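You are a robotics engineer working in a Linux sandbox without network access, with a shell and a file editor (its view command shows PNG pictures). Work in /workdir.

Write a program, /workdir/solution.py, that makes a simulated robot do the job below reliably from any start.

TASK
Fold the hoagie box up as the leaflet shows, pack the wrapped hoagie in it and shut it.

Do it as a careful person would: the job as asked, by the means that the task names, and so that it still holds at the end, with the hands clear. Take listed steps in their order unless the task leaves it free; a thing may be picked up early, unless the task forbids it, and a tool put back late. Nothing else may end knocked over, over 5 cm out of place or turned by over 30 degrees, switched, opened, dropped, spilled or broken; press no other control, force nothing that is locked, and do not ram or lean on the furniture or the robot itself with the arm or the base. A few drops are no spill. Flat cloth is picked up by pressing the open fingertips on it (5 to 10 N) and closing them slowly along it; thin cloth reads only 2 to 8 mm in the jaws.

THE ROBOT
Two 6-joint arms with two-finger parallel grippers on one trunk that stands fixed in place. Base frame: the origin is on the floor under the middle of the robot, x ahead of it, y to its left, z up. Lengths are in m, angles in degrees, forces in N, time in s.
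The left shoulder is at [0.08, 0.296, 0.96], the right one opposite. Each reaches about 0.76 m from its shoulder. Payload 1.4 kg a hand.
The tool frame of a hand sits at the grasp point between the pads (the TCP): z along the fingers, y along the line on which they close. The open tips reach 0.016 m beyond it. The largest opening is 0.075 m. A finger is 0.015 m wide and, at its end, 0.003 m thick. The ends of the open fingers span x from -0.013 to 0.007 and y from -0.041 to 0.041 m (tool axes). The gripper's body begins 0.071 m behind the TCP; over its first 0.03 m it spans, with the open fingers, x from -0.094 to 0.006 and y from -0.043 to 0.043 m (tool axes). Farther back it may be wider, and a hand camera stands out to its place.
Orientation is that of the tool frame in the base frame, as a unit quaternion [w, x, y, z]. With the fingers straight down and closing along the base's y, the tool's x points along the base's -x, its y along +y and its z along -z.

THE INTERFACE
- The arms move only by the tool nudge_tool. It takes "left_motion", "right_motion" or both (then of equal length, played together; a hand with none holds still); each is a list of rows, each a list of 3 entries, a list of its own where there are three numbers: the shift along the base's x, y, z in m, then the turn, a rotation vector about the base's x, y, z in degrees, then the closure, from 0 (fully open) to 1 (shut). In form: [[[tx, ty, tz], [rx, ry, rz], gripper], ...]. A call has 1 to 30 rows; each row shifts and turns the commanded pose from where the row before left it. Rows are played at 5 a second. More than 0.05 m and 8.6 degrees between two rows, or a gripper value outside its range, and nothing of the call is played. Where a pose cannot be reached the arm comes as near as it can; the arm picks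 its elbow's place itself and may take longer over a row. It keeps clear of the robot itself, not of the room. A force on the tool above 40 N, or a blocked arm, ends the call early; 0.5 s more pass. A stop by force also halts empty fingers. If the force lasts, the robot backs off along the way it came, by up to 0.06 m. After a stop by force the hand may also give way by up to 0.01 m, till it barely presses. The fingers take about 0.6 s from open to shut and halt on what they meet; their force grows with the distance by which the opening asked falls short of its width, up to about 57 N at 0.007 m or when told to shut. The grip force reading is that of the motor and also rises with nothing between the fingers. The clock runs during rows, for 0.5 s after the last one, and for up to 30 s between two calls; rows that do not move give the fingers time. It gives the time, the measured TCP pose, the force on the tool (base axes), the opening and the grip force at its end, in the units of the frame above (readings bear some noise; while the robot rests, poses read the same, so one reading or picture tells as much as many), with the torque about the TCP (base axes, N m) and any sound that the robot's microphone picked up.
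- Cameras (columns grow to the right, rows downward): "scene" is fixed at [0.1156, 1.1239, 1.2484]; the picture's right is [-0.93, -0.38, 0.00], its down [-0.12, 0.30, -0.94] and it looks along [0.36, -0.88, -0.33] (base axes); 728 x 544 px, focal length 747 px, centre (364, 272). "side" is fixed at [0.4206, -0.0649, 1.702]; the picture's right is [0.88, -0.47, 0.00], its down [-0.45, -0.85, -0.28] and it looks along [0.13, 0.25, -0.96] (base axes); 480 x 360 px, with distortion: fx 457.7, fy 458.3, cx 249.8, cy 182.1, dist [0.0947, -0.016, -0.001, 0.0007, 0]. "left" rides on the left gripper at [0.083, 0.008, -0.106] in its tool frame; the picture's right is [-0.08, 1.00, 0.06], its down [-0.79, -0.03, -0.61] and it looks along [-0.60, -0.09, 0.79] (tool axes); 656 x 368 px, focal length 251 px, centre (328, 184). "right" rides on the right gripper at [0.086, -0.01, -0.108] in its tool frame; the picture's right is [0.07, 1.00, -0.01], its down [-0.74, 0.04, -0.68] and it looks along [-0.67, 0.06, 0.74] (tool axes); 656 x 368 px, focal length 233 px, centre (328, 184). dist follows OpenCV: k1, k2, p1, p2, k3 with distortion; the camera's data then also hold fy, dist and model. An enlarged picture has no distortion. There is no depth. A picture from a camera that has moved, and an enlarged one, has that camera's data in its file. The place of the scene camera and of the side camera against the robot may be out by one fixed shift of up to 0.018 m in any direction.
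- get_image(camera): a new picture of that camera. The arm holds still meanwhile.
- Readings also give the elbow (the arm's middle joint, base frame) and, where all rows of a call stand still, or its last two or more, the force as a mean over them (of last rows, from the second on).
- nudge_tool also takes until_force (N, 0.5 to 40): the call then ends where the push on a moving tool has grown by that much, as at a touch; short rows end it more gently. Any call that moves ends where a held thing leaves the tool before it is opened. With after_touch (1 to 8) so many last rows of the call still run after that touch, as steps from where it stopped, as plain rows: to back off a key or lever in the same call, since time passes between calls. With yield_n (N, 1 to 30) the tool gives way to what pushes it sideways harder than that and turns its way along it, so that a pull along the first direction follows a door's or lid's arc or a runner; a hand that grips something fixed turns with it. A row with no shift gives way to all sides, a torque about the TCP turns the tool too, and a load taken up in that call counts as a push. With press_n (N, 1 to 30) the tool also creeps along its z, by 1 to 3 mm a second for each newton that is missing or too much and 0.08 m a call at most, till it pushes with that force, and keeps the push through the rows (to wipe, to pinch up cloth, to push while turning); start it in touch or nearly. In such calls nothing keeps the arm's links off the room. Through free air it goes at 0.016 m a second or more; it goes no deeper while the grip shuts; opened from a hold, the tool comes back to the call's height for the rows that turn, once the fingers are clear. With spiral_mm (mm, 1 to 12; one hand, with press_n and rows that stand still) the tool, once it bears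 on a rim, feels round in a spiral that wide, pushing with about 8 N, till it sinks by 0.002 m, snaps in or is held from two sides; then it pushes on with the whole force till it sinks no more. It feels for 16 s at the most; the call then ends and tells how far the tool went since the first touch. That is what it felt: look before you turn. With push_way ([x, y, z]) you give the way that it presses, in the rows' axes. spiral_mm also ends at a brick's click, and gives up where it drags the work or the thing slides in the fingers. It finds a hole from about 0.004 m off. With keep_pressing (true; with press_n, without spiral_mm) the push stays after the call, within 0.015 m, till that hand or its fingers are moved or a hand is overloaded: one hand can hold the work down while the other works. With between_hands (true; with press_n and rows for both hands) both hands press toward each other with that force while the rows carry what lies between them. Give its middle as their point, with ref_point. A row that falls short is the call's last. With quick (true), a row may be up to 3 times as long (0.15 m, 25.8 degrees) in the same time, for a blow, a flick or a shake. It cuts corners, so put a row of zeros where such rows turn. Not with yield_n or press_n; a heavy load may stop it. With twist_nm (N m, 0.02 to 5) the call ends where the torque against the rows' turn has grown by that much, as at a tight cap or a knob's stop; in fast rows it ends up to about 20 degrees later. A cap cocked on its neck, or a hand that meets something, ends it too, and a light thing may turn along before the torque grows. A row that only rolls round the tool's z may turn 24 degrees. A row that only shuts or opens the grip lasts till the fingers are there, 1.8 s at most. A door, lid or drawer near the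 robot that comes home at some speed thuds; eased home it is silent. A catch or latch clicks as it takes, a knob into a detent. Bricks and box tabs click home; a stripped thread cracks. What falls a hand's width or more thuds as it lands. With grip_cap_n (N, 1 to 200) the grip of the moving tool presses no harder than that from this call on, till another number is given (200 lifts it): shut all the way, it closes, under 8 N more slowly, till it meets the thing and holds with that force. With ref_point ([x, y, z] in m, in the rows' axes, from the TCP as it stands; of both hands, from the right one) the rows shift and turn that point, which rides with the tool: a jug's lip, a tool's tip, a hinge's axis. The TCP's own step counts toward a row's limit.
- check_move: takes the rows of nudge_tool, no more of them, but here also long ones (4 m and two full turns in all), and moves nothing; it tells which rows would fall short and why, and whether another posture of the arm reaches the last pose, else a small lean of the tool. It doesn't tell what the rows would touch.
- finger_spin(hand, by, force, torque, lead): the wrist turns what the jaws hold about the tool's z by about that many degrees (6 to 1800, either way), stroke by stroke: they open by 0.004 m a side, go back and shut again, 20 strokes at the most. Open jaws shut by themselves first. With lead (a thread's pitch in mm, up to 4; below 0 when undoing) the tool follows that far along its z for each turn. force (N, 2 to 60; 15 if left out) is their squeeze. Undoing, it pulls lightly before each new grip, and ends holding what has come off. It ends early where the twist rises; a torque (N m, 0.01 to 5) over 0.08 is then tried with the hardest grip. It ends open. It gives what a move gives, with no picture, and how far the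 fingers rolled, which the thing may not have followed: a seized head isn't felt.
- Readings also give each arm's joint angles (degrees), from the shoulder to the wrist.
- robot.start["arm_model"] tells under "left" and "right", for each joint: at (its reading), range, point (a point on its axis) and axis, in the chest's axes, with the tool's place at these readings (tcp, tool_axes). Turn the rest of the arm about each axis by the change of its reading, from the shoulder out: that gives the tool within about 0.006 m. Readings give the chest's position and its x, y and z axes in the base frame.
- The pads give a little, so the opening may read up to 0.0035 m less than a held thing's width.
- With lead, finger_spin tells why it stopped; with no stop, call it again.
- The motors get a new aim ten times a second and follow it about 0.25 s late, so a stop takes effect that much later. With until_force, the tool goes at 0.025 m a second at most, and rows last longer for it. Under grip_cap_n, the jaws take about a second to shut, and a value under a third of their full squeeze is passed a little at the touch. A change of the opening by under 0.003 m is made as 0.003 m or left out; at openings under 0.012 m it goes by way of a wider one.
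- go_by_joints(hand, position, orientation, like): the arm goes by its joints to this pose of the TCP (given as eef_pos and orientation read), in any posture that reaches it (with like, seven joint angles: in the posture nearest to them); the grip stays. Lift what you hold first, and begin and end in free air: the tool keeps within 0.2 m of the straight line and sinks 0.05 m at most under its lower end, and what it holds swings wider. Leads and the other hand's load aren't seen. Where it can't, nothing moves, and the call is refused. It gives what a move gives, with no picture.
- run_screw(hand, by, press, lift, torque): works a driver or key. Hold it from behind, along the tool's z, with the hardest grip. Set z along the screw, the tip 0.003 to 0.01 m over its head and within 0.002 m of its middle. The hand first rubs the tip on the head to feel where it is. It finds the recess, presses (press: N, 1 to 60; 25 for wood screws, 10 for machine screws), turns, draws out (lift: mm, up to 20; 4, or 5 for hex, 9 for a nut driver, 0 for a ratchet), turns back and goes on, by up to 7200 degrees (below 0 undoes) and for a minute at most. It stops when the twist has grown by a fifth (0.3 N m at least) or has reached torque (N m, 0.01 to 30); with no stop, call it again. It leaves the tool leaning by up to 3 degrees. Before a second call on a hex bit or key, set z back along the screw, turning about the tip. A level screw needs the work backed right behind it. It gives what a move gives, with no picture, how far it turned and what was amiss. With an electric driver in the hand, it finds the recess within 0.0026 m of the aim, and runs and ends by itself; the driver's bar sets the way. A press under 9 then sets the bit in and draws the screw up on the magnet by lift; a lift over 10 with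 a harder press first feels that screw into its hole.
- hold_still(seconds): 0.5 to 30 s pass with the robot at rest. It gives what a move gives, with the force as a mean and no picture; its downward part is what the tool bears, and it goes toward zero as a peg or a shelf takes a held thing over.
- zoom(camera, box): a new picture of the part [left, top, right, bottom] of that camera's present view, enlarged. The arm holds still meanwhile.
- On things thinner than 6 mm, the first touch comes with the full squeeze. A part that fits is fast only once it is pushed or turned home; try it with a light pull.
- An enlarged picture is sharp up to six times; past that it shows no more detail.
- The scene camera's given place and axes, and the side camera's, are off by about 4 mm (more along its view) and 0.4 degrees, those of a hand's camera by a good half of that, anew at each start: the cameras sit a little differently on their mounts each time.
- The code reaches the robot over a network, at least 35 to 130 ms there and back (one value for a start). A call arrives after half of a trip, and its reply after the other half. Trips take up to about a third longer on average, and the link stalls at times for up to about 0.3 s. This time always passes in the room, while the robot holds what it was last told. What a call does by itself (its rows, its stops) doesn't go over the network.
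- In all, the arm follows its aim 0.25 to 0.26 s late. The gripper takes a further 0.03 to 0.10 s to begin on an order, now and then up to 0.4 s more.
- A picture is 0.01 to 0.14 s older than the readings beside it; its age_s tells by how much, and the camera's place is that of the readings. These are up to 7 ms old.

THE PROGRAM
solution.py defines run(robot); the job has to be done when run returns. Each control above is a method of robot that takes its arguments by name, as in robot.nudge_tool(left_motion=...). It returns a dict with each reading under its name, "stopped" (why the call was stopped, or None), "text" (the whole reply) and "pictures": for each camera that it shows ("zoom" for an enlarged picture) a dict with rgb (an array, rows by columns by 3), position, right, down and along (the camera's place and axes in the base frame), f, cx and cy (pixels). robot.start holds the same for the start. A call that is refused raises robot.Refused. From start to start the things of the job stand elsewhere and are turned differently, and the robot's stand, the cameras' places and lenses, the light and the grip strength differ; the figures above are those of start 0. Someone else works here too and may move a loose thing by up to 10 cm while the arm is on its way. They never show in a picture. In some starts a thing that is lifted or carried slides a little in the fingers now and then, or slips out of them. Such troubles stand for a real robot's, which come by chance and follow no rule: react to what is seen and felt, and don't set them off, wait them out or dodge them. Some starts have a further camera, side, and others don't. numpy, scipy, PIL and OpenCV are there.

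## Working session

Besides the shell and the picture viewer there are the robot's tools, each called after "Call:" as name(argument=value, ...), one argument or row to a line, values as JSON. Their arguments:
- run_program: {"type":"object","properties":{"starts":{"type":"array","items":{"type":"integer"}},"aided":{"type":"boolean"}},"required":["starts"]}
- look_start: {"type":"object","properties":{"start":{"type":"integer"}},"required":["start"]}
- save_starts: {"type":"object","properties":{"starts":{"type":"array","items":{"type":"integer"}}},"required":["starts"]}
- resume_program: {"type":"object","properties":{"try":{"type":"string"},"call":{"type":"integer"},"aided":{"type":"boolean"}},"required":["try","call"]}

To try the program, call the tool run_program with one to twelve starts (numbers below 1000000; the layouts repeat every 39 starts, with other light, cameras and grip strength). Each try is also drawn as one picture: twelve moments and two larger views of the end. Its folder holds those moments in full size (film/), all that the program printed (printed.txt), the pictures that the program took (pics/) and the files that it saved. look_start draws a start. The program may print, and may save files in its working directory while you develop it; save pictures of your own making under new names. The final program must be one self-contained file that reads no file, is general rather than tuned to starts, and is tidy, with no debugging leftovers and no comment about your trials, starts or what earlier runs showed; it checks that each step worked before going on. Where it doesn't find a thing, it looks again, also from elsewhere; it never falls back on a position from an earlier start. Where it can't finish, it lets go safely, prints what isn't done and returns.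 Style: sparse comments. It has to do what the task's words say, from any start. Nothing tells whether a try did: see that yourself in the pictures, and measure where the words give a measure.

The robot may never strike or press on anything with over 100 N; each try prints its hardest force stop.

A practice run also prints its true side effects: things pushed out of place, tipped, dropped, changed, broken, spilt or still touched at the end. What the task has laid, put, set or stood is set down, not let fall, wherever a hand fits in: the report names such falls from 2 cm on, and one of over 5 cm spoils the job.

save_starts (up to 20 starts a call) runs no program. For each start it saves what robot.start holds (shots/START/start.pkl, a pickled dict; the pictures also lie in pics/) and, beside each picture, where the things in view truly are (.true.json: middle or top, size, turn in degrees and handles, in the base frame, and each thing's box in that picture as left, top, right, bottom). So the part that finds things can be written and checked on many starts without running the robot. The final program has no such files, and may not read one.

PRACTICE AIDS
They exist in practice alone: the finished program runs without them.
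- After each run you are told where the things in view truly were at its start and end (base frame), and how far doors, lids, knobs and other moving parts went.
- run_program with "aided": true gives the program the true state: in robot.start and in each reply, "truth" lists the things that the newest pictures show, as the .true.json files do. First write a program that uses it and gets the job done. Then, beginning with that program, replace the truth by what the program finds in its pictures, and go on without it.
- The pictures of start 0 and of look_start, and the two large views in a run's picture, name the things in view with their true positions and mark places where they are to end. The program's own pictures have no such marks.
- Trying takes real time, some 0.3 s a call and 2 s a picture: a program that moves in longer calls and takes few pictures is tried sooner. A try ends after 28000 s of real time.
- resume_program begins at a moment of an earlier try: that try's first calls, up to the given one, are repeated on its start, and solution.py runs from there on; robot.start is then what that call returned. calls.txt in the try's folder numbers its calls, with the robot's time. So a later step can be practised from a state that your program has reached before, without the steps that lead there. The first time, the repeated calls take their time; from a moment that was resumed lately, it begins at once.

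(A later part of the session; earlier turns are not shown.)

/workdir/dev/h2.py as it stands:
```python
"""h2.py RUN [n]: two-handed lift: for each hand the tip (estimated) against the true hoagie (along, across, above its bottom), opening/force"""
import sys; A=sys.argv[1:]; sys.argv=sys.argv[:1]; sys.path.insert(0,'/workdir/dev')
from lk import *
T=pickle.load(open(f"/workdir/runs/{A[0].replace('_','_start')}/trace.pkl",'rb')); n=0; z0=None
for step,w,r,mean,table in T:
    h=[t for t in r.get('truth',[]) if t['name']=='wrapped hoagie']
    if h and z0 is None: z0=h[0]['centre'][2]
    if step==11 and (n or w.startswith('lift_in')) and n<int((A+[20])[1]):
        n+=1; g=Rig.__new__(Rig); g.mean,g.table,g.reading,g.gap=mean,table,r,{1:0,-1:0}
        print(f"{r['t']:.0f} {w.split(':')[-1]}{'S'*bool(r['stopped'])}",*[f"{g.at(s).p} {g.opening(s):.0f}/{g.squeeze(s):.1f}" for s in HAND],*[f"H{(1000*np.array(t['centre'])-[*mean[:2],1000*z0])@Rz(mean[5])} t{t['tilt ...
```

```bash
cd /workdir; ls runs/105_start203; cat dev/harness.py; cat dev/hs.py
```

```text
calls.txt
cp.pkl
film
film.png
log.txt
looks.pkl
pics
printed.txt
solution.py
trace.pkl


# ======== development harness
import pickle, traceback, sys, base64, zlib, time
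from scipy.optimize import least_squares
np.set_printoptions(formatter={'float_kind': lambda x: '%.0f' % x}, linewidth=220)
LOG = open('log.txt', 'w')
def log(*a): print(*a, file=LOG, flush=True)
TN = {'front': ('front wall', 'F', (-52.5, 0), (-82.9, 0)), 'back': ('back wall', 'B', (52.5, 0), (83.1, 0)), 'lid': ('lid', 'L', (113.6, 0), (164.5, 0)), 'tuck': ('tuck flap', 'T', (215.1, 0), (242.3, 0))}
for s_, h_ in HAND.items():
    for k_, n_, c_, a_, b_ in (('front ear', 'front ear', 'fe', (-83.9, 112.4), (-81.6, 135.5)), ('back ear', 'back ear', 'be', (83.9, 112.4), (81.6, 135.5)), ('wing', 'lid wing', 'w', (162.5, 104.8), (164.3, 127)),
                               ('outer', 'outer wall', 'o', (0, 115.7), (0, 146.4)), ('top', 'wall top', 't', (0, 176.8), (0, 180.3)), ('inner', 'inner wall', 'i', (0, 183.5), (0, 213.6))):
        TN[k_, s_] = (h_ + ' ' + n_, h_[0] + c_, (a_[0], a_[1] * s_), (b_[0], b_[1] * s_))
SHORT = ['x', 'y', 'z', 'roll', 'pit', 'yaw'] + [TN[k][1] for k in KEYS[6:]]
D = {'truth': {}, 'gauge': None, 'last': np.zeros(N_BOX), 'looks': [], 'cp': {}, 'calls': 0, 'step': 0}

class Spy:
    def __init__(s, robot): s.r = robot; s.start = robot.start; s.Refused = robot.Refused
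    def __getattr__(s, k):
        def f(**a):
            r = getattr(s.r, k)(**a)
            if r.get('pictures'): D['truth'].update({t['name'].replace('hoagie box ', ''): t for t in r.get('truth', [])})
            if r.get('stopped'): log('    STOP', where(), r['stopped'][:75])
            for q in r:
                if 'out of reach' in q: log('    SHORT', where(), q[:5], r[q][-80:])
            if r.get('heard'): log('    HEARD', where(), r['heard'])
            if k == 'nudge_tool': D.setdefault('trace', []).append((D['step'], where(), {q: v for q, v in r.items() if q not in ('text', 'pictures')}, D['rig'].mean.copy(), D['rig'].table))
            return r
        return f

def where():
    st = [f for f in traceback.extract_stack() if JOB0 < f.lineno < JOB1]
    return f'{st[-1].name}:{st[-1].lineno - JOB0}' if st else ''

def true_state(T, guess):
    x = guess.copy(); K = [k for k in TN if TN[k][0] in T]
    if not K: return None
    for k in K: x[IX[k]] = T[TN[k][0]]['now']
    idx = np.array([list(PANELS).index(k) for k in K for _ in (0, 1)]); P = np.array([(*TN[k][j], 1.5) for k in K for j in (2, 3)])
    Q = np.array([T[TN[k][0]][j] for k in K for j in ('pivot', 'centre')]) * 1000
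    free = list(range(6)) + [IX[k] for k in TN if k not in K]
    def res(p):
        y = x.copy(); y[free] = p
        return np.r_[(place(panel_frames(y), idx, P) - Q).ravel(), (p - x[free]) * .01]
    x[free] = least_squares(res, x[free]).x
    return x

def gauged(t):
    a, b = D['gauge']; t = t.copy(); t[:3] = b[:3] + Rz(b[5] - a[5]) @ (t[:3] - a[:3]); t[5] += b[5] - a[5]
    return t

def pack_view(v):
    return {**{k: a for k, a in vars(v).items() if k in ('name', 'f', 'centre', 'side', 'carrier', 'mount', 'spheres', 'radii')},
            'jpg': cv2.imencode('.jpg', v.rgb[..., ::-1], [cv2.IMWRITE_JPEG_QUALITY, 96, cv2.IMWRITE_JPEG_SAMPLING_FACTOR, cv2.IMWRITE_JPEG_SAMPLING_FACTOR_444])[1]}

def dump(rec):
    with open('looks.pkl', 'ab') as f: pickle.dump(rec, f)

_settle, _hoagie = Rig.settle, find_hoagie
def settle(self, priors, *a):
    mean, cov = priors[0]
    rec = dict(kind='box', step=D['step'], where=where(), t=self.reading['t'], mean=mean.copy(), cov=cov.copy(), before=self.mean.copy(), flat=self.flat, table=self.table, views=[pack_view(v) for v in self.views], priors=priors)
    t0 = time.process_time(); err = None
    try: out = _settle(self, priors, *a)
    except Failed as e: out, err = None, e
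    t0 = time.process_time() - t0
    x = self.mean[:N_BOX].copy(); o = ''; guess = x.copy(); wide = [k for k in TN if cov[IX[k], IX[k]] > 40]
    for k in wide:
        if D['truth'] and TN[k][0] not in D['truth']: self.view('scene', place(panel_frames(x), [list(PANELS).index(k)], np.array([(*TN[k][2], 1.5)]))[0], 50)
    unknown = [k for k in TN if TN[k][0] not in D['truth']]; rec['unknown'] = [IX[k] for k in unknown]
    for k in unknown: guess[IX[k]] = mean[IX[k]]
    t = true_state(D['truth'], guess); D['truth'] = {}
    if t is not None:
        if self.flat and (D['gauge'] is None or np.linalg.norm((gauged(t) - x)[:3]) < 10): D['gauge'] = t, x
        t = gauged(t); e = x - t
        o = ' ERR ' + ' '.join(f'{n}{v:+.0f}' for n, v, lim in zip(SHORT, e, [2.5, 2.5, 2.5, 1.5, 2, 1.5] + [4] * 4 + [7] * 12) if abs(v) > lim)
        o = (o if len(o) > 5 else '') + ''.join(f' {TN[k][1]}?' for k in unknown if k in wide)
        if USE_TRUTH and not self.flat: self.mean[:N_BOX] = t; o = o if SHOW_ERR else ''
    rec.update(truth=t, est=x); dump(rec); D['n'] = D.get('n', -1) + 1
    y = (x if t is None else t).copy(); y[2] -= self.table; ch = abs(y - D['last']) > 2.5; D['last'][ch] = y[ch]
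    if ch.any() or o: log(f"  #{D['n']} {self.reading['t']:.0f}s {where()}", ' '.join(f'{n}={v:.0f}' for n, v, c in zip(SHORT, y, ch) if c) + o)
    if t is not None and y[2] < -40: raise Failed('fell')
    if err and not USE_TRUTH: raise err
    return True if USE_TRUTH and not self.flat else out
Rig.settle = settle

def find_hoagie(views, box, z, *a):
    f = _hoagie(views, box, z, *a); h = D['truth'].get('wrapped hoagie'); D['truth'] = {}; t = None
    if h and D['gauge']: t = gauged(np.r_[np.array(h['centre']) * 1000, 0, 0, h['yaw']])
    dump(dict(kind='hoagie', step=D['step'], where=where(), box=box.copy(), z=z, extra=a, mean=D['rig'].mean.copy(), views=[pack_view(v) for v in views], truth=t, est=f)); D['n'] = D.get('n', -1) + 1
    log(f"  #{D['n']} hoagie", f, '' if t is None else f"tilt {h['tilt']} true {t}" if f is None else f"err {np.r_[f[:2] - t[:2], z - t[2], (f[2] - t[5] + 90) % 180 - 90]}")
    return f

_init = Failed.__init__
def _loud(self, *a): _init(self, *a); log('    RAISE', where(), str(a[0])[:70])
Failed.__init__ = _loud

def run(robot):
    spy = Spy(robot); first = 0
    if RESUME:
        first, state, D['gauge'] = pickle.loads(zlib.decompress(base64.b64decode(RESUME[min(RESUME, key=lambda t: abs(t - robot.start['t']))])))
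        rig = Rig.__new__(Rig); vars(rig).update(state, robot=spy, reading=robot.start, views=[]); rig.hold = rig.hold and Pose(*rig.hold)
    else: rig = Rig(spy)
    D['rig'] = rig; result = 'ALL DONE'
    if RESUME and RELOOK == 2: rig.look(side_shape(1, 48, 46, 61, 84, 84))
    if RESUME and RELOOK == 1: rig.aim = {s: rig.read(s) for s in HAND}; rig.look({'lid': (None, 20), 'tuck': (None, 20)})
    try:
        for i, (name, *args) in enumerate(STEPS):
            if i < first: continue
            state = {k: v for k, v in vars(rig).items() if k not in ('robot', 'views', 'reading')}; state['hold'] = rig.hold and tuple(rig.hold); state['scene'] = dict(rig.scene, rgb=np.zeros(np.shape(rig.scene['rgb']), np.uint8))
            D['cp'][i] = rig.reading['t'], base64.b64encode(zlib.compress(pickle.dumps((i, state, D['gauge'])))); D['step'] = i
            if i > LAST: result = 'stopped as asked'; break
            log(f'[{i}] {name}'); perform(rig, *args)
    except Failed as e: result = f'FAILED [{i}] {e}'
    except Exception: result = f'CRASH [{i}] ' + traceback.format_exc()[-600:]
    log(result, f"{rig.reading['t']:.0f}s"); pickle.dump(D['cp'], open('cp.pkl', 'wb')); pickle.dump(D.get('trace'), open('trace.pkl', 'wb'))
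"""hs.py GLOB..: one line per lift: grasp offset and the tilts afterwards"""
import sys,pickle,glob,numpy as np
from scipy.spatial.transform import Rotation
rows=[]
for d in sorted(sum((glob.glob(f'/workdir/runs/{a}*') for a in sys.argv[1:]),[])):
    tr=pickle.load(open(d+'/trace.pkl','rb'))
    def info(r):
        h=[t for t in r.get('truth',[]) if t['name']=='wrapped hoagie']
        if not h: return None
        q=r['right_orientation']; R=Rotation.from_quat([*q[1:],q[0]]).as_matrix(); t=h[0]; v=1000*(np.array(t['centre'])-r['right_eef_pos']); a=np.cross(R[:,1],[0,0,1]); a/=np.linalg.norm(a)
        return v@a,v[2],t['tilt']
    for i in range(len(tr)-1):
        if tr[i][1].startswith('take_h') and tr[i+1][1].startswith('lift_in') and info(tr[i][2]):
            r=tr[i][2]; a,u,_=info(r); j=i+1; S=[]
            while tr[j][1].startswith('lift_in'):
                if info(tr[j][2]): S.append(info(tr[j][2]))
                j+=1
            m=max(S,key=lambda s:s[2])
            if len(S)>1: rows.append((a+.4*u,f"{d.split('/')[-1].replace('start','')} a{a:.0f} u{u:.0f} g{r['right_opening']*1000:.0f}/{r['right_gripper_force']:.0f} t{m[2]} da{m[0]-a:+.0f} du{m[1]-u:+.0f}"))
rows.sort()
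for i in range(0,len(rows),2): print(' | '.join(f'{k:.0f}: {s}' for k,s in rows[i:i+2]))
```

```bash
cd /workdir && python dev/h2.py 105_203 22; echo; python dev/h2.py 105_213 22
```

```text
535 638 [-123 67 74] 74/0.0 [-127 49 75] 72/0.1 H[-131 -3 0] t0 y89
536 638 [-124 64 76] 74/0.1 [-125 49 77] 72/0.1 H[-131 -3 0] t0 y89
538 642 [-121 58 57] 74/0.1 [-123 52 57] 72/0.1 H[-131 -3 0] t0 y89
538 642 [-123 57 53] 74/0.1 [-125 54 52] 72/0.1 H[-131 -3 0] t0 y89
540 643 [-124 57 11] 74/0.0 [-125 54 10] 72/0.1 H[-131 -3 0] t0 y89
541 103 [-124 58 10] 57/0.1 [-125 54 10] 57/0.1 H[-131 -3 0] t0 y89
543 103S [-124 58 10] 49/0.2 [-125 54 10] 48/3.3 H[-130 -3 0] t0 y89
544 103 [-124 56 11] 49/0.2 [-125 55 10] 48/3.7 H[-130 -3 0] t0 y89
546 107 [-124 57 11] 47/4.7 [-124 55 10] 48/0.0 H[-130 -3 0] t0 y89
548 107S [-124 56 11] 46/0.1 [-125 54 10] 46/6.1 H[-130 -3 0] t0 y89
549 107 [-124 56 11] 46/0.1 [-125 54 10] 46/5.6 H[-130 -3 0] t0 y89
551 631 [-124 56 11] 46/0.4 [-126 54 12] 46/8.1 H[-130 -4 1] t1 y89
552 131 [-124 57 11] 64/0.1 [-126 55 11] 64/0.1 H[-130 -4 0] t0 y89
554 132 [-125 78 97] 64/0.0 [-128 77 97] 64/0.0 H[-130 -4 0] t0 y89
558 668 [-26 197 131] 0/42.2 [-128 76 97] 64/0.1 H[-130 -4 0] t0 y89
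561 638 [-122 60 76] 74/0.0 [-127 54 79] 74/0.1 H[-130 -4 0] t0 y89
562 638 [-122 59 78] 74/0.1 [-124 52 78] 74/0.0 H[-130 -4 0] t0 y89
564 642 [-123 60 55] 74/0.1 [-122 51 54] 74/0.0 H[-130 -4 0] t0 y89
565 642 [-122 59 53] 74/0.1 [-125 53 50] 74/0.1 H[-130 -4 0] t0 y89
566 643 [-123 59 11] 74/0.0 [-125 52 10] 74/0.1 H[-130 -4 0] t0 y89
567 103 [-123 60 10] 57/0.1 [-125 53 10] 57/0.0 H[-130 -4 0] t0 y89
569 103 [-123 60 10] 47/5.2 [-125 53 10] 48/1.0 H[-129 -4 0] t0 y89

558 638 [-128 48 73] 74/0.0 [-128 67 76] 72/0.0 H[-132 -23 0] t0 y89
559 638 [-126 45 77] 74/0.1 [-127 69 77] 72/0.1 H[-132 -23 0] t0 y89
561 642 [-125 43 57] 74/0.2 [-127 68 56] 72/0.2 H[-132 -23 0] t0 y89
562 642 [-124 43 53] 74/0.1 [-126 70 53] 72/0.2 H[-132 -23 0] t0 y89
564 643 [-125 42 11] 74/0.1 [-126 69 11] 72/0.0 H[-132 -23 0] t0 y89
565 103 [-125 43 11] 57/0.0 [-127 69 10] 57/0.1 H[-132 -23 0] t0 y89
566 103S [-125 43 10] 49/0.1 [-127 70 9] 48/3.2 H[-131 -23 0] t0 y89
566 103 [-124 42 11] 49/0.1 [-127 70 10] 48/2.8 H[-130 -23 0] t0 y89
570 107S [-123 40 12] 45/0.4 [-127 70 10] 48/0.0 H[-130 -24 0] t0 y89
570 107 [-123 40 12] 46/1.7 [-126 71 9] 48/0.0 H[-129 -24 0] t0 y89
573 107 [-123 40 12] 45/0.0 [-126 71 9] 45/2.1 H[-129 -24 0] t0 y89
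575 631 [-123 40 12] 45/0.1 [-128 72 12] 45/1.8 H[-130 -25 0] t2 y88
576 131 [-123 40 11] 64/0.1 [-128 72 12] 64/0.0 H[-131 -25 0] t0 y88
578 132 [-125 61 97] 64/0.1 [-130 93 97] 64/0.1 H[-131 -25 0] t0 y88
582 668 [-26 199 131] 0/43.7 [-130 94 97] 64/0.1 H[-131 -24 0] t0 y88
586 638 [-122 44 76] 74/0.1 [-126 71 80] 74/0.1 H[-131 -24 0] t0 y88
588 642 [-124 42 55] 74/0.0 [-125 71 54] 74/0.0 H[-131 -24 0] t0 y88
588 642 [-125 42 52] 74/0.0 [-127 68 53] 74/0.0 H[-131 -24 0] t0 y88
590 643 [-126 42 9] 74/0.0 [-127 67 11] 74/0.0 H[-131 -24 0] t0 y88
591 643 [-125 42 9] 74/0.1 [-127 69 11] 74/0.1 H[-131 -24 0] t0 y88
592 103 [-126 43 9] 57/0.1 [-128 69 9] 57/0.1 H[-131 -24 0] t0 y88
594 103 [-125 43 9] 49/0.4 [-129 69 9] 50/0.0 H[-131 -24 0] t0 y89
```

```bash
cd /workdir && python - <<'E'
import pickle
T=pickle.load(open('/workdir/runs/105_start213/trace.pkl','rb'))
seen=None
for step,w,r,mean,table in T:
    h=[t for t in r.get('truth',[]) if t['name']=='wrapped hoagie']
    if h and (seen is None or h[0].get('size')!=seen):
        print(r['t'],w,h[0]); seen=h[0].get('size')
E
tail -5 runs/105_start213/printed.txt; tail -5 runs/105_start213/calls.txt; for r in 088 090 091 092 093 094 095 096 097 098 099 100 101 102 103 104; do d=$(ls -d runs/${r}_* 2>/dev/null| head -1); echo $r $(ls -d runs/${r}_* | wc -l) $(grep -h -A22 "^def take_hoagie" $d/solution.py | grep -h "grip(\|gentle in" | tr -s ' '); done
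```

```text
5.9 survey:38 {'name': 'wrapped hoagie', 'centre': [0.689, -0.021, 0.769], 'size': [0.18, 0.055, 0.045], 'yaw': 2.0, 'tilt': 0, 'foot_top_z': [0.746, 0.791]}
1206 1323.3 s get_image
1207 1323.5 s zoom
1208 1324.2 s get_image
1209 1324.4 s get_image
1210 1324.5 s zoom
088 6
090 6 rig.grip(-1, 0, grip_cap_n=6)
091 8 rig.grip(-1, 0, grip_cap_n=6)
092 1 rig.grip(-1, 0, grip_cap_n=6)
093 12 rig.grip(-1, 0, grip_cap_n=6)
094 1 for gentle in (56, 44): rig.grip(-1, gentle, grip_cap_n=7)
095 1 for gentle in (56, 44): rig.grip(-1, gentle, grip_cap_n=7)
096 1 for gentle in (56, 44): rig.grip(-1, gentle, grip_cap_n=7)
097 1 for gentle in (56, 44): rig.grip(-1, gentle, grip_cap_n=7)
098 0
099 1 for gentle in (56, 44): rig.grip(-1, gentle, grip_cap_n=7)
100 11 for gentle in (56, 44): rig.grip(-1, gentle, grip_cap_n=7)
101 3 for gentle in (56, 44): rig.grip(-1, gentle, grip_cap_n=7)
102 1
103 1 for gentle in (59, 55, 51.5, 48, 44.5): rig.grip(-1, gentle)
104 12 for gentle in (59, 55, 51.5, 48, 44.5): rig.grip(-1, gentle)ls: cannot access 'runs/098_*': No such file or directory
grep: /solution.py: No such file or directory
```

```bash
cd /workdir && python dev/hs.py 088 089 09 100 101 102 103 104 2>&1 | tail -50
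```

```text
Traceback (most recent call last):
  File "/workdir/dev/hs.py", line 6, in <module>
    tr=pickle.load(open(d+'/trace.pkl','rb'))
                   ~~~~^^^^^^^^^^^^^^^^^^^^^
FileNotFoundError: [Errno 2] No such file or directory: '/workdir/runs/102_start183/trace.pkl'
```

```bash
cd /workdir && python dev/hs.py 090 091 092 093 094 095 096 097 099 100 101 103 104 2>&1 | tail -50
```

```text
-9: 100_190 a-6 u-7 g42/3 t0 da-15 du-87 | -7: 100_190 a-3 u-9 g43/3 t8 da-2 du-86
-6: 104_210 a-6 u-0 g47/3 t8 da-0 du-10 | -4: 104_213 a-4 u-2 g48/4 t30 da-46 du-62
-4: 091_51 a-2 u-3 g48/3 t5 da-7 du-6 | -3: 100_180 a-2 u-4 g48/4 t2 da-12 du-4
-2: 090_12 a-2 u1 g49/3 t2 da-9 du-4 | -2: 100_188 a-2 u1 g44/3 t24 da-2 du-18
-2: 104_210 a-2 u1 g44/5 t17 da-3 du-5 | -2: 093_89 a-2 u0 g50/11 t2 da-9 du-3
-1: 100_188 a-2 u2 g43/4 t10 da+2 du-18 | -1: 100_181 a-3 u4 g43/4 t16 da+0 du-7
-0: 093_91 a-1 u3 g45/13 t8 da+2 du-17 | 0: 104_207 a2 u-4 g48/3 t56 da-8 du-22
1: 104_213 a2 u-3 g48/4 t43 da-2 du-20 | 1: 093_89 a1 u1 g47/4 t14 da-0 du-5
1: 093_88 a1 u0 g47/6 t10 da-1 du-3 | 2: 093_94 a1 u1 g48/5 t8 da+0 du-13
2: 104_207 a3 u-2 g47/3 t51 da-7 du-20 | 2: 100_184 a2 u1 g48/4 t2 da-5 du-4
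2: 100_176 a3 u-1 g48/7 t2 da-6 du-4 | 2: 100_187 a3 u-1 g47/3 t9 da-1 du-6
3: 100_190 a6 u-9 g44/3 t58 da-7 du-22 | 3: 104_207 a3 u-1 g48/3 t53 da-9 du-22
3: 091_54 a2 u2 g49/3 t2 da-0 du-2 | 3: 104_207 a4 u-2 g45/5 t2 da-9 du-4
3: 104_195 a2 u2 g48/4 t7 da+1 du-4 | 3: 104_216 a3 u-1 g44/6 t2 da+3 du-2
4: 100_188 a4 u0 g43/3 t52 da-2 du-17 | 4: 100_190 a8 u-9 g42/3 t68 da-11 du-24
5: 100_190 a8 u-9 g44/3 t50 da-7 du-24 | 5: 093_79 a3 u4 g49/2 t1 da+2 du-1
5: 100_193 a6 u-2 g48/4 t3 da-7 du-4 | 5: 091_77 a5 u0 g48/3 t7 da-2 du-10
5: 104_203 a4 u2 g43/6 t2 da+4 du-2 | 6: 093_92 a6 u-1 g48/7 t2 da-5 du-3
6: 100_190 a8 u-7 g43/4 t63 da-11 du-27 | 6: 100_190 a9 u-7 g42/3 t65 da-12 du-25
6: 100_190 a8 u-5 g44/4 t50 da-7 du-28 | 6: 093_81 a6 u1 g46/2 t2 da-2 du-5
6: 104_217 a5 u3 g47/4 t6 da+1 du-3 | 7: 100_190 a10 u-8 g44/2 t54 da-8 du-26
7: 104_213 a6 u1 g48/3 t63 da-10 du-30 | 7: 091_57 a6 u2 g48/4 t6 da-1 du-11
7: 090_26 a5 u5 g50/8 t2 da+4 du-2 | 7: 093_83 a7 u2 g48/6 t2 da+2 du-2
7: 093_84 a6 u3 g47/4 t1 da-0 du+0 | 8: 093_87 a8 u1 g50/10 t5 da+1 du-2
8: 100_190 a11 u-8 g42/3 t1 da-1 du-25 | 8: 093_81 a8 u-0 g49/3 t13 da+0 du-18
8: 093_95 a7 u3 g49/13 t6 da+1 du-3 | 8: 100_190 a12 u-8 g44/3 t62 da-13 du-27
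9: 104_210 a9 u0 g48/4 t46 da-4 du-16 | 9: 104_216 a6 u6 g48/3 t61 da-6 du-30
9: 090_23 a9 u1 g50/8 t2 da-1 du-2 | 9: 104_199 a9 u1 g43/6 t4 da+2 du-2
10: 090_30 a8 u5 g47/5 t6 da+5 du-5 | 10: 093_85 a9 u3 g49/3 t2 da-2 du-3
10: 104_210 a10 u1 g48/3 t47 da-10 du-18 | 10: 104_221 a9 u3 g47/3 t4 da+0 du-3
10: 091_69 a9 u4 g48/2 t2 da+3 du-2 | 11: 104_197 a11 u0 g48/3 t50 da-15 du-21
11: 104_197 a11 u-1 g48/3 t43 da-4 du-12 | 11: 104_197 a11 u0 g48/3 t45 da-9 du-14
11: 091_47 a10 u3 g51/11 t6 da+4 du-5 | 11: 104_197 a11 u-0 g48/3 t39 da-3 du-12
11: 093_81 a11 u-0 g50/13 t39 da-2 du-10 | 11: 099_175 a10 u3 g50/3 t2 da+2 du-3
11: 093_87 a11 u-0 g49/4 t54 da-7 du-17 | 11: 090_0 a10 u4 g48/4 t2 da+5 du-2
12: 100_189 a12 u-1 g49/3 t4 da-3 du-4 | 12: 104_197 a12 u-1 g44/7 t2 da-4 du-2
12: 100_192 a12 u1 g50/3 t3 da+1 du-2 | 12: 104_216 a10 u6 g48/3 t46 da-5 du-19
12: 104_218 a12 u2 g47/3 t51 da-7 du-22 | 12: 104_197 a13 u-1 g48/3 t44 da-4 du-14
12: 104_224 a13 u-1 g48/3 t49 da-6 du-17 | 13: 104_224 a13 u-0 g48/2 t47 da-4 du-17
13: 104_218 a12 u2 g46/3 t9 da-6 du-7 | 13: 104_218 a12 u2 g47/4 t44 da-4 du-13
13: 090_18 a13 u1 g50/7 t10 da+2 du-19 | 13: 104_224 a13 u-0 g48/3 t57 da-7 du-24
13: 104_224 a14 u-0 g48/3 t50 da-6 du-19 | 14: 104_218 a13 u2 g46/3 t42 da-2 du-11
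14: 104_224 a14 u-1 g48/3 t48 da-6 du-18 | 14: 104_218 a13 u2 g46/4 t43 da-2 du-14
14: 104_218 a13 u2 g46/4 t42 da-3 du-11 | 14: 104_224 a13 u1 g45/5 t13 da+0 du-3
14: 104_224 a13 u2 g48/2 t47 da-5 du-18 | 14: 104_224 a14 u-1 g48/3 t143 da-51 du-18
14: 104_224 a14 u1 g48/3 t45 da-4 du-15 | 14: 104_218 a13 u2 g46/4 t43 da-3 du-13
14: 104_224 a14 u0 g47/3 t44 da-4 du-14 | 14: 104_224 a14 u0 g48/3 t56 da-6 du-24
15: 104_218 a15 u-0 g47/3 t48 da-5 du-18 | 15: 104_224 a14 u2 g48/3 t45 da-3 du-16
15: 104_224 a15 u-0 g48/2 t56 da-7 du-23 | 15: 104_218 a14 u2 g47/3 t48 da-6 du-19
15: 091_61 a14 u4 g48/3 t2 da+2 du-2
```

```bash
cd /workdir && python - <<'E'
import pickle,glob
for d in sorted(glob.glob('/workdir/runs/09[013]_*')+glob.glob('/workdir/runs/10[01]_*')):
    try: T=pickle.load(open(d+'/trace.pkl','rb'))
    except Exception: continue
    out=[];cur=None
    for step,w,r,mean,table in T:
        o=r['right_opening']*1000; f=r['right_gripper_force']
        if w.split(':')[0] in('take_hoagie','slide_hoagie','lift_in','pack') and 25<o<56 and f>.8:
            if cur is None: cur=[]; out.append(cur)
            cur.append((o,f,r['stopped']))
        else: cur=None
    print(d.split('/')[-1].replace('start',''),' | '.join(f"{c[0][0]:.1f}/{c[0][1]:.1f}>{c[-1][0]:.1f}/{max(x[1] for x in c):.1f}" for c in out[:5]))
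E
```

```text
090_0 49.0/5.6>45.2/5.6 | 47.1/5.7>43.7/7.6 | 48.3/3.6>45.2/6.5
090_12 47.8/7.6>46.8/7.6 | 48.2/9.9>46.2/9.9 | 49.3/3.0>46.2/5.3
090_18 47.9/8.1>43.9/8.1 | 49.2/9.7>44.5/9.7 | 49.9/7.0>42.1/10.0 | 45.4/5.0>45.3/5.0
090_23 46.8/4.2>43.7/7.7 | 48.0/2.1>42.9/7.6 | 50.3/8.0>44.9/8.0
090_26 48.8/4.0>46.0/5.6 | 49.1/6.3>45.6/6.3 | 49.5/8.3>45.6/8.3
090_30 47.6/6.7>43.9/6.7 | 48.1/7.9>44.2/7.9 | 47.3/5.2>44.2/6.6
091_47 51.5/2.0>46.2/6.1 | 47.9/7.1>47.3/7.1 | 51.2/11.3>46.2/11.3
091_51 49.2/2.3>43.9/6.4 | 46.8/7.0>43.0/8.0 | 48.2/2.7>43.2/8.0
091_54 52.2/2.8>52.2/2.8 | 48.9/3.4>45.9/5.2 | 48.3/3.1>45.6/5.5 | 49.2/3.2>45.9/5.4 | 51.0/4.0>44.1/8.9
091_57 46.5/8.7>43.2/8.7 | 47.1/4.0>43.8/5.8 | 48.3/4.1>42.0/9.1
091_61 48.3/3.5>44.9/5.8 | 51.0/1.9>45.6/5.5 | 47.9/3.4>45.2/6.7
091_68 48.8/5.3>44.9/5.4
091_69 47.3/3.9>44.1/5.6 | 44.1/6.2>44.1/6.2 | 48.1/2.0>42.9/7.9
091_77 48.0/2.3>46.0/4.4 | 48.3/3.4>45.0/4.8 | 48.3/2.6>42.8/9.4
093_79 49.4/2.4>44.2/6.3 | 47.3/5.0>44.2/6.2 | 49.4/2.3>44.2/6.8
093_81 48.3/10.3>44.1/10.3 | 50.0/12.2>45.8/12.2 | 50.4/12.9>45.1/12.9 | 49.3/2.8>39.9/10.1 | 46.2/2.4>41.3/7.1
093_83 47.0/4.0>44.1/6.5 | 47.7/5.7>44.2/6.7
093_84 48.2/3.3>45.4/5.3 | 47.2/3.5>44.3/6.9
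093_85 49.3/2.3>44.1/6.0 | 47.3/5.3>44.1/5.7 | 49.0/3.0>44.1/7.0
093_87 47.0/4.0>43.8/7.1 | 46.9/4.1>43.0/9.1 | 49.4/3.9>45.8/4.4 | 50.4/10.4>45.0/10.4
093_88 47.3/4.9>43.3/8.8 | 49.2/2.6>44.3/7.1 | 46.7/5.5>46.5/5.5
093_89 47.6/6.7>43.3/8.7 | 48.2/3.1>45.1/5.5 | 47.3/4.0>46.8/4.0 | 49.7/10.6>45.4/10.6
093_91 49.3/2.5>40.7/20.6 | 43.6/4.5>43.6/4.5 | 45.0/12.8>40.3/12.8
093_92 46.9/10.5>45.1/10.5 | 45.1/6.6>45.1/6.6 | 48.3/7.2>44.4/7.2
093_94 47.4/5.3>43.9/7.1 | 48.3/2.9>45.1/5.7 | 47.6/4.7>43.5/8.7
093_95 48.2/3.8>45.4/6.7 | 47.2/4.9>47.2/4.9 | 49.0/13.2>47.5/13.2
100_176 46.8/4.3>46.8/4.5 | 46.8/4.6>46.8/4.6 | 48.5/6.8>45.4/7.0
100_180 49.3/2.3>44.5/7.5 | 46.6/4.8>46.0/5.5 | 47.9/4.1>44.9/7.5
100_181 47.5/5.9>44.3/7.6 | 47.0/3.8>44.3/7.2 | 46.4/4.6>46.4/4.6 | 44.3/2.5>44.3/2.5 | 42.7/3.3>42.7/4.0
100_183 49.0/2.5>44.3/2.5 | 42.9/2.8>42.9/3.0
100_184 44.2/9.0>43.9/9.0 | 45.4/10.2>44.1/10.2 | 46.9/5.2>43.9/6.7 | 48.3/6.1>45.3/6.1 | 45.7/4.8>45.6/4.9
100_187 45.6/5.8>44.7/5.8 | 44.0/9.5>43.5/9.5 | 44.9/6.3>44.5/6.3 | 46.9/3.3>44.9/4.5 | 47.6/3.4>44.7/4.0
100_188 47.0/4.9>44.8/4.9 | 42.6/3.5>42.5/3.6 | 45.6/2.1>43.4/3.0 | 44.4/10.0>43.1/10.0 | 43.0/4.0>43.0/4.1
100_189 45.7/5.0>45.4/5.0 | 49.3/2.8>44.3/6.9 | 47.5/6.0>44.3/6.6 | 47.5/4.3>43.2/8.4 | 50.4/10.7>43.9/10.7
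100_190 47.3/4.2>44.4/7.4 | 46.4/4.9>49.9/24.5 | 48.1/6.5>43.8/6.5 | 44.9/3.0>42.6/3.6 | 43.9/3.1>43.7/3.7
100_192 48.9/11.3>44.0/11.3 | 46.7/4.5>44.0/7.1 | 47.5/3.9>44.8/4.9 | 46.2/7.4>45.6/7.4 | 49.7/3.4>44.6/6.4
100_193 48.4/13.1>45.8/13.1 | 49.3/2.2>44.5/6.8 | 54.2/3.7>45.4/6.5
101_181 
101_183 
101_188 
```

```bash
cd /workdir && cat > dev/g1.py <<'E'
"""g1.py RUN t0 t1: right gripper opening/force per call"""
import sys,pickle
d='/workdir/runs/'+sys.argv[1].replace('_','_start'); t0,t1=map(float,sys.argv[2:4])
T=pickle.load(open(d+'/trace.pkl','rb')); o=[]
for step,w,r,mean,table in T:
    if t0<=r['t']<=t1 and 25<r['right_opening']*1000<60:
        o.append(f"{r['t']:.1f} {w[:2]}{w.split(':')[-1]}{'S'*bool(r['stopped'])}{'!'*any('reach' in k for k in r)} {r['right_opening']*1000:.1f}/{r['right_gripper_force']:.1f}")
print(' | '.join(o))
E
python dev/g1.py 100_183 0 120; echo; python dev/g1.py 100_188 0 120; echo; python dev/g1.py 100_181 500 640; echo; python dev/g1.py 101_183 0 130; echo;  grep -n "nudge" runs/100_start183/calls.txt | sed -n 12,26p; cat runs/102_start183/printed.txt | head -40; tail -40 runs/102_start183/solution.py | head -50
```

```text
42.3 ta111 57.0/0.0 | 43.3 ta111 49.0/2.5 | 45.8 sl129S 44.3/2.5 | 55.6 ta111 57.0/0.1 | 57.2 ta111S 42.9/2.8 | 57.9 ta111 42.9/3.0 | 61.6 sl129 42.9/2.3 | 62.4 sl129 42.9/2.0

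47.5 ta111 57.0/0.0 | 49.0 ta111 47.0/4.9 | 53.0 sl129S 44.8/2.6

515.6 ta111 55.6/0.2 | 516.8 ta111 47.0/3.8 | 521.9 sl129 44.3/6.3 | 522.7 sl129 44.3/7.2 | 533.8 ta111 57.0/0.0 | 535.1 ta111 46.4/4.6 | 538.6 li623S 43.7/0.1 | 552.4 ta111 55.9/0.1 | 554.0 ta111 44.3/2.5 | 556.9 sl129 44.0/2.2 | 557.6 sl129S 44.3/2.1 | 569.3 ta111 57.0/0.1 | 571.0 ta111S 42.7/3.3 | 571.8 ta111 42.7/3.9 | 575.4 li623 42.4/2.2 | 576.2 li623 42.4/2.7 | 578.8 li627 42.4/2.5 | 580.5 li628 42.4/3.0 | 581.3 li628 42.4/2.2 | 582.7 li629 42.4/2.6 | 583.5 li629 42.7/4.0 | 594.5 fo703 59.7/0.0 | 595.7 fo706 59.7/0.1 | 596.5 fo706 59.7/0.1 | 601.3 fo707 59.7/0.0 | 632.6 be684 30.0/0.1 | 635.6 be685 59.9/0.0 | 636.6 sq690 59.9/0.0 | 639.7 sq693 36.2/0.2

47.8 pe899 57.0/0.1 | 49.1 pe899 53.0/0.8 | 50.0 pe899 49.6/2.3 | 56.8 pe899 56.4/0.1 | 58.0 pe899 52.6/0.5 | 58.8 pe899 48.1/3.4 | 64.4 pe899 48.1/2.7 | 66.0 pe899 48.1/3.1 | 66.8 pe899 48.1/3.6 | 68.7 pe899 59.1/0.5 | 69.7 pe899 55.3/0.1 | 70.6 pe899S 51.5/1.7 | 71.4 pe899 51.5/1.5 | 72.3 pe899 47.1/3.8 | 78.3 pe899 58.1/0.2 | 79.1 pe899 54.1/0.2 | 80.1 pe899 49.6/2.3 | 81.0 pe899S 47.1/4.3 | 81.9 pe899 47.1/4.1 | 87.5 pe899 47.1/3.4 | 89.2 pe899 47.1/3.8 | 89.9 pe899 47.1/3.9 | 91.8 pe899 57.2/0.2 | 93.4 pe899 53.6/0.8 | 94.6 pe899 49.8/2.2 | 95.5 pe899S 45.8/5.6 | 96.2 pe899 45.8/5.4 | 102.2 pe899 55.7/0.0 | 103.5 pe899 51.9/0.9 | 104.4 pe899 47.3/3.7 | 105.2 pe899 45.4/5.9 | 110.8 pe899 45.4/5.9 | 112.5 pe899 45.4/5.2 | 113.2 pe899 45.4/5.2 | 115.1 pe899 55.5/0.9 | 116.5 pe899 49.8/2.2 | 117.4 pe899S 47.3/3.9 | 118.2 pe899 47.3/3.5 | 119.6 pe899S 44.6/5.5 | 120.3 pe899 44.6/4.8 | 126.3 pe899 53.8/0.4 | 127.2 pe899S 49.8/1.0 | 128.1 pe899 50.0/0.8 | 129.1 pe899 45.4/3.7 | 129.8 pe899 43.5/6.1

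45:45 37.6 s nudge_tool
48:48 39.8 s nudge_tool
49:49 40.6 s nudge_tool
50:50 42.3 s nudge_tool
51:51 43.3 s nudge_tool
53:53 45.8 s nudge_tool
54:54 46.8 s nudge_tool
55:55 48.3 s nudge_tool
58:58 49.5 s nudge_tool
61:61 51.1 s nudge_tool
62:62 51.9 s nudge_tool
65:65 54.1 s nudge_tool
66:66 55.6 s nudge_tool
67:67 57.2 s nudge_tool
68:68 57.9 s nudge_tool
start 0.0 [0.3406, 0.2, 0.9566] [0.2847, -0.4261, 0.9533] None {}
far 1.6 [0.3401, 0.2001, 0.9797] [0.4642, -0.4271, 0.9504] None {'right': 'row 5 (row 5: joint 4 at its end (1 is at the shoulder); short by 0.025 m and 0.0 degrees)'}
still 2.3 [0.3403, 0.2001, 0.9796] [0.4645, -0.4273, 0.9509] None {}
back 3.5 [0.3402, 0.1999, 0.9796] [0.3407, -0.423, 0.9522] None {}
roll 5.6 [0.3403, 0.2003, 0.9438] [0.3381, -0.4276, 0.9514] None {'right': 'row 8 (row 8: joint 6 at its end (1 is at the shoulder); short by 0.001 m and 10.0 degrees)'}
still 6.4 [0.3402, 0.2002, 0.9438] [0.3381, -0.4278, 0.9515] None {}
probe only
def run(robot):
    def show(tag, r):
        print(tag, r['t'], r['left_eef_pos'], r['right_eef_pos'], r['stopped'], {k[:5]: v for k, v in r.items() if 'out of' in k})
    show('start', {**robot.start, 'stopped': None})
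    z = [0, 0, 0]
    show('far', robot.nudge_tool(right_motion=[[[.04, 0, 0], z, 0]] * 9 + [[[-.04, 0, 0], z, 0]] * 9, left_motion=[[[0, 0, .005], z, 0]] * 18))
    show('still', robot.nudge_tool(right_motion=[[z, z, 0]], left_motion=[[z, z, 0]]))
    show('back', robot.nudge_tool(right_motion=[[[-.04, 0, 0], z, 0]] * 3, left_motion=[[z, z, 0]] * 3))
    show('roll', robot.nudge_tool(right_motion=[[z, [0, 0, -20], 0]] * 8 + [[z, [0, 0, 20], 0]] * 8, left_motion=[[[0, 0, -.005], z, 0]] * 16))
    show('still', robot.nudge_tool(right_motion=[[z, z, 0]], left_motion=[[z, z, 0]]))
    raise SystemExit('probe only')
```

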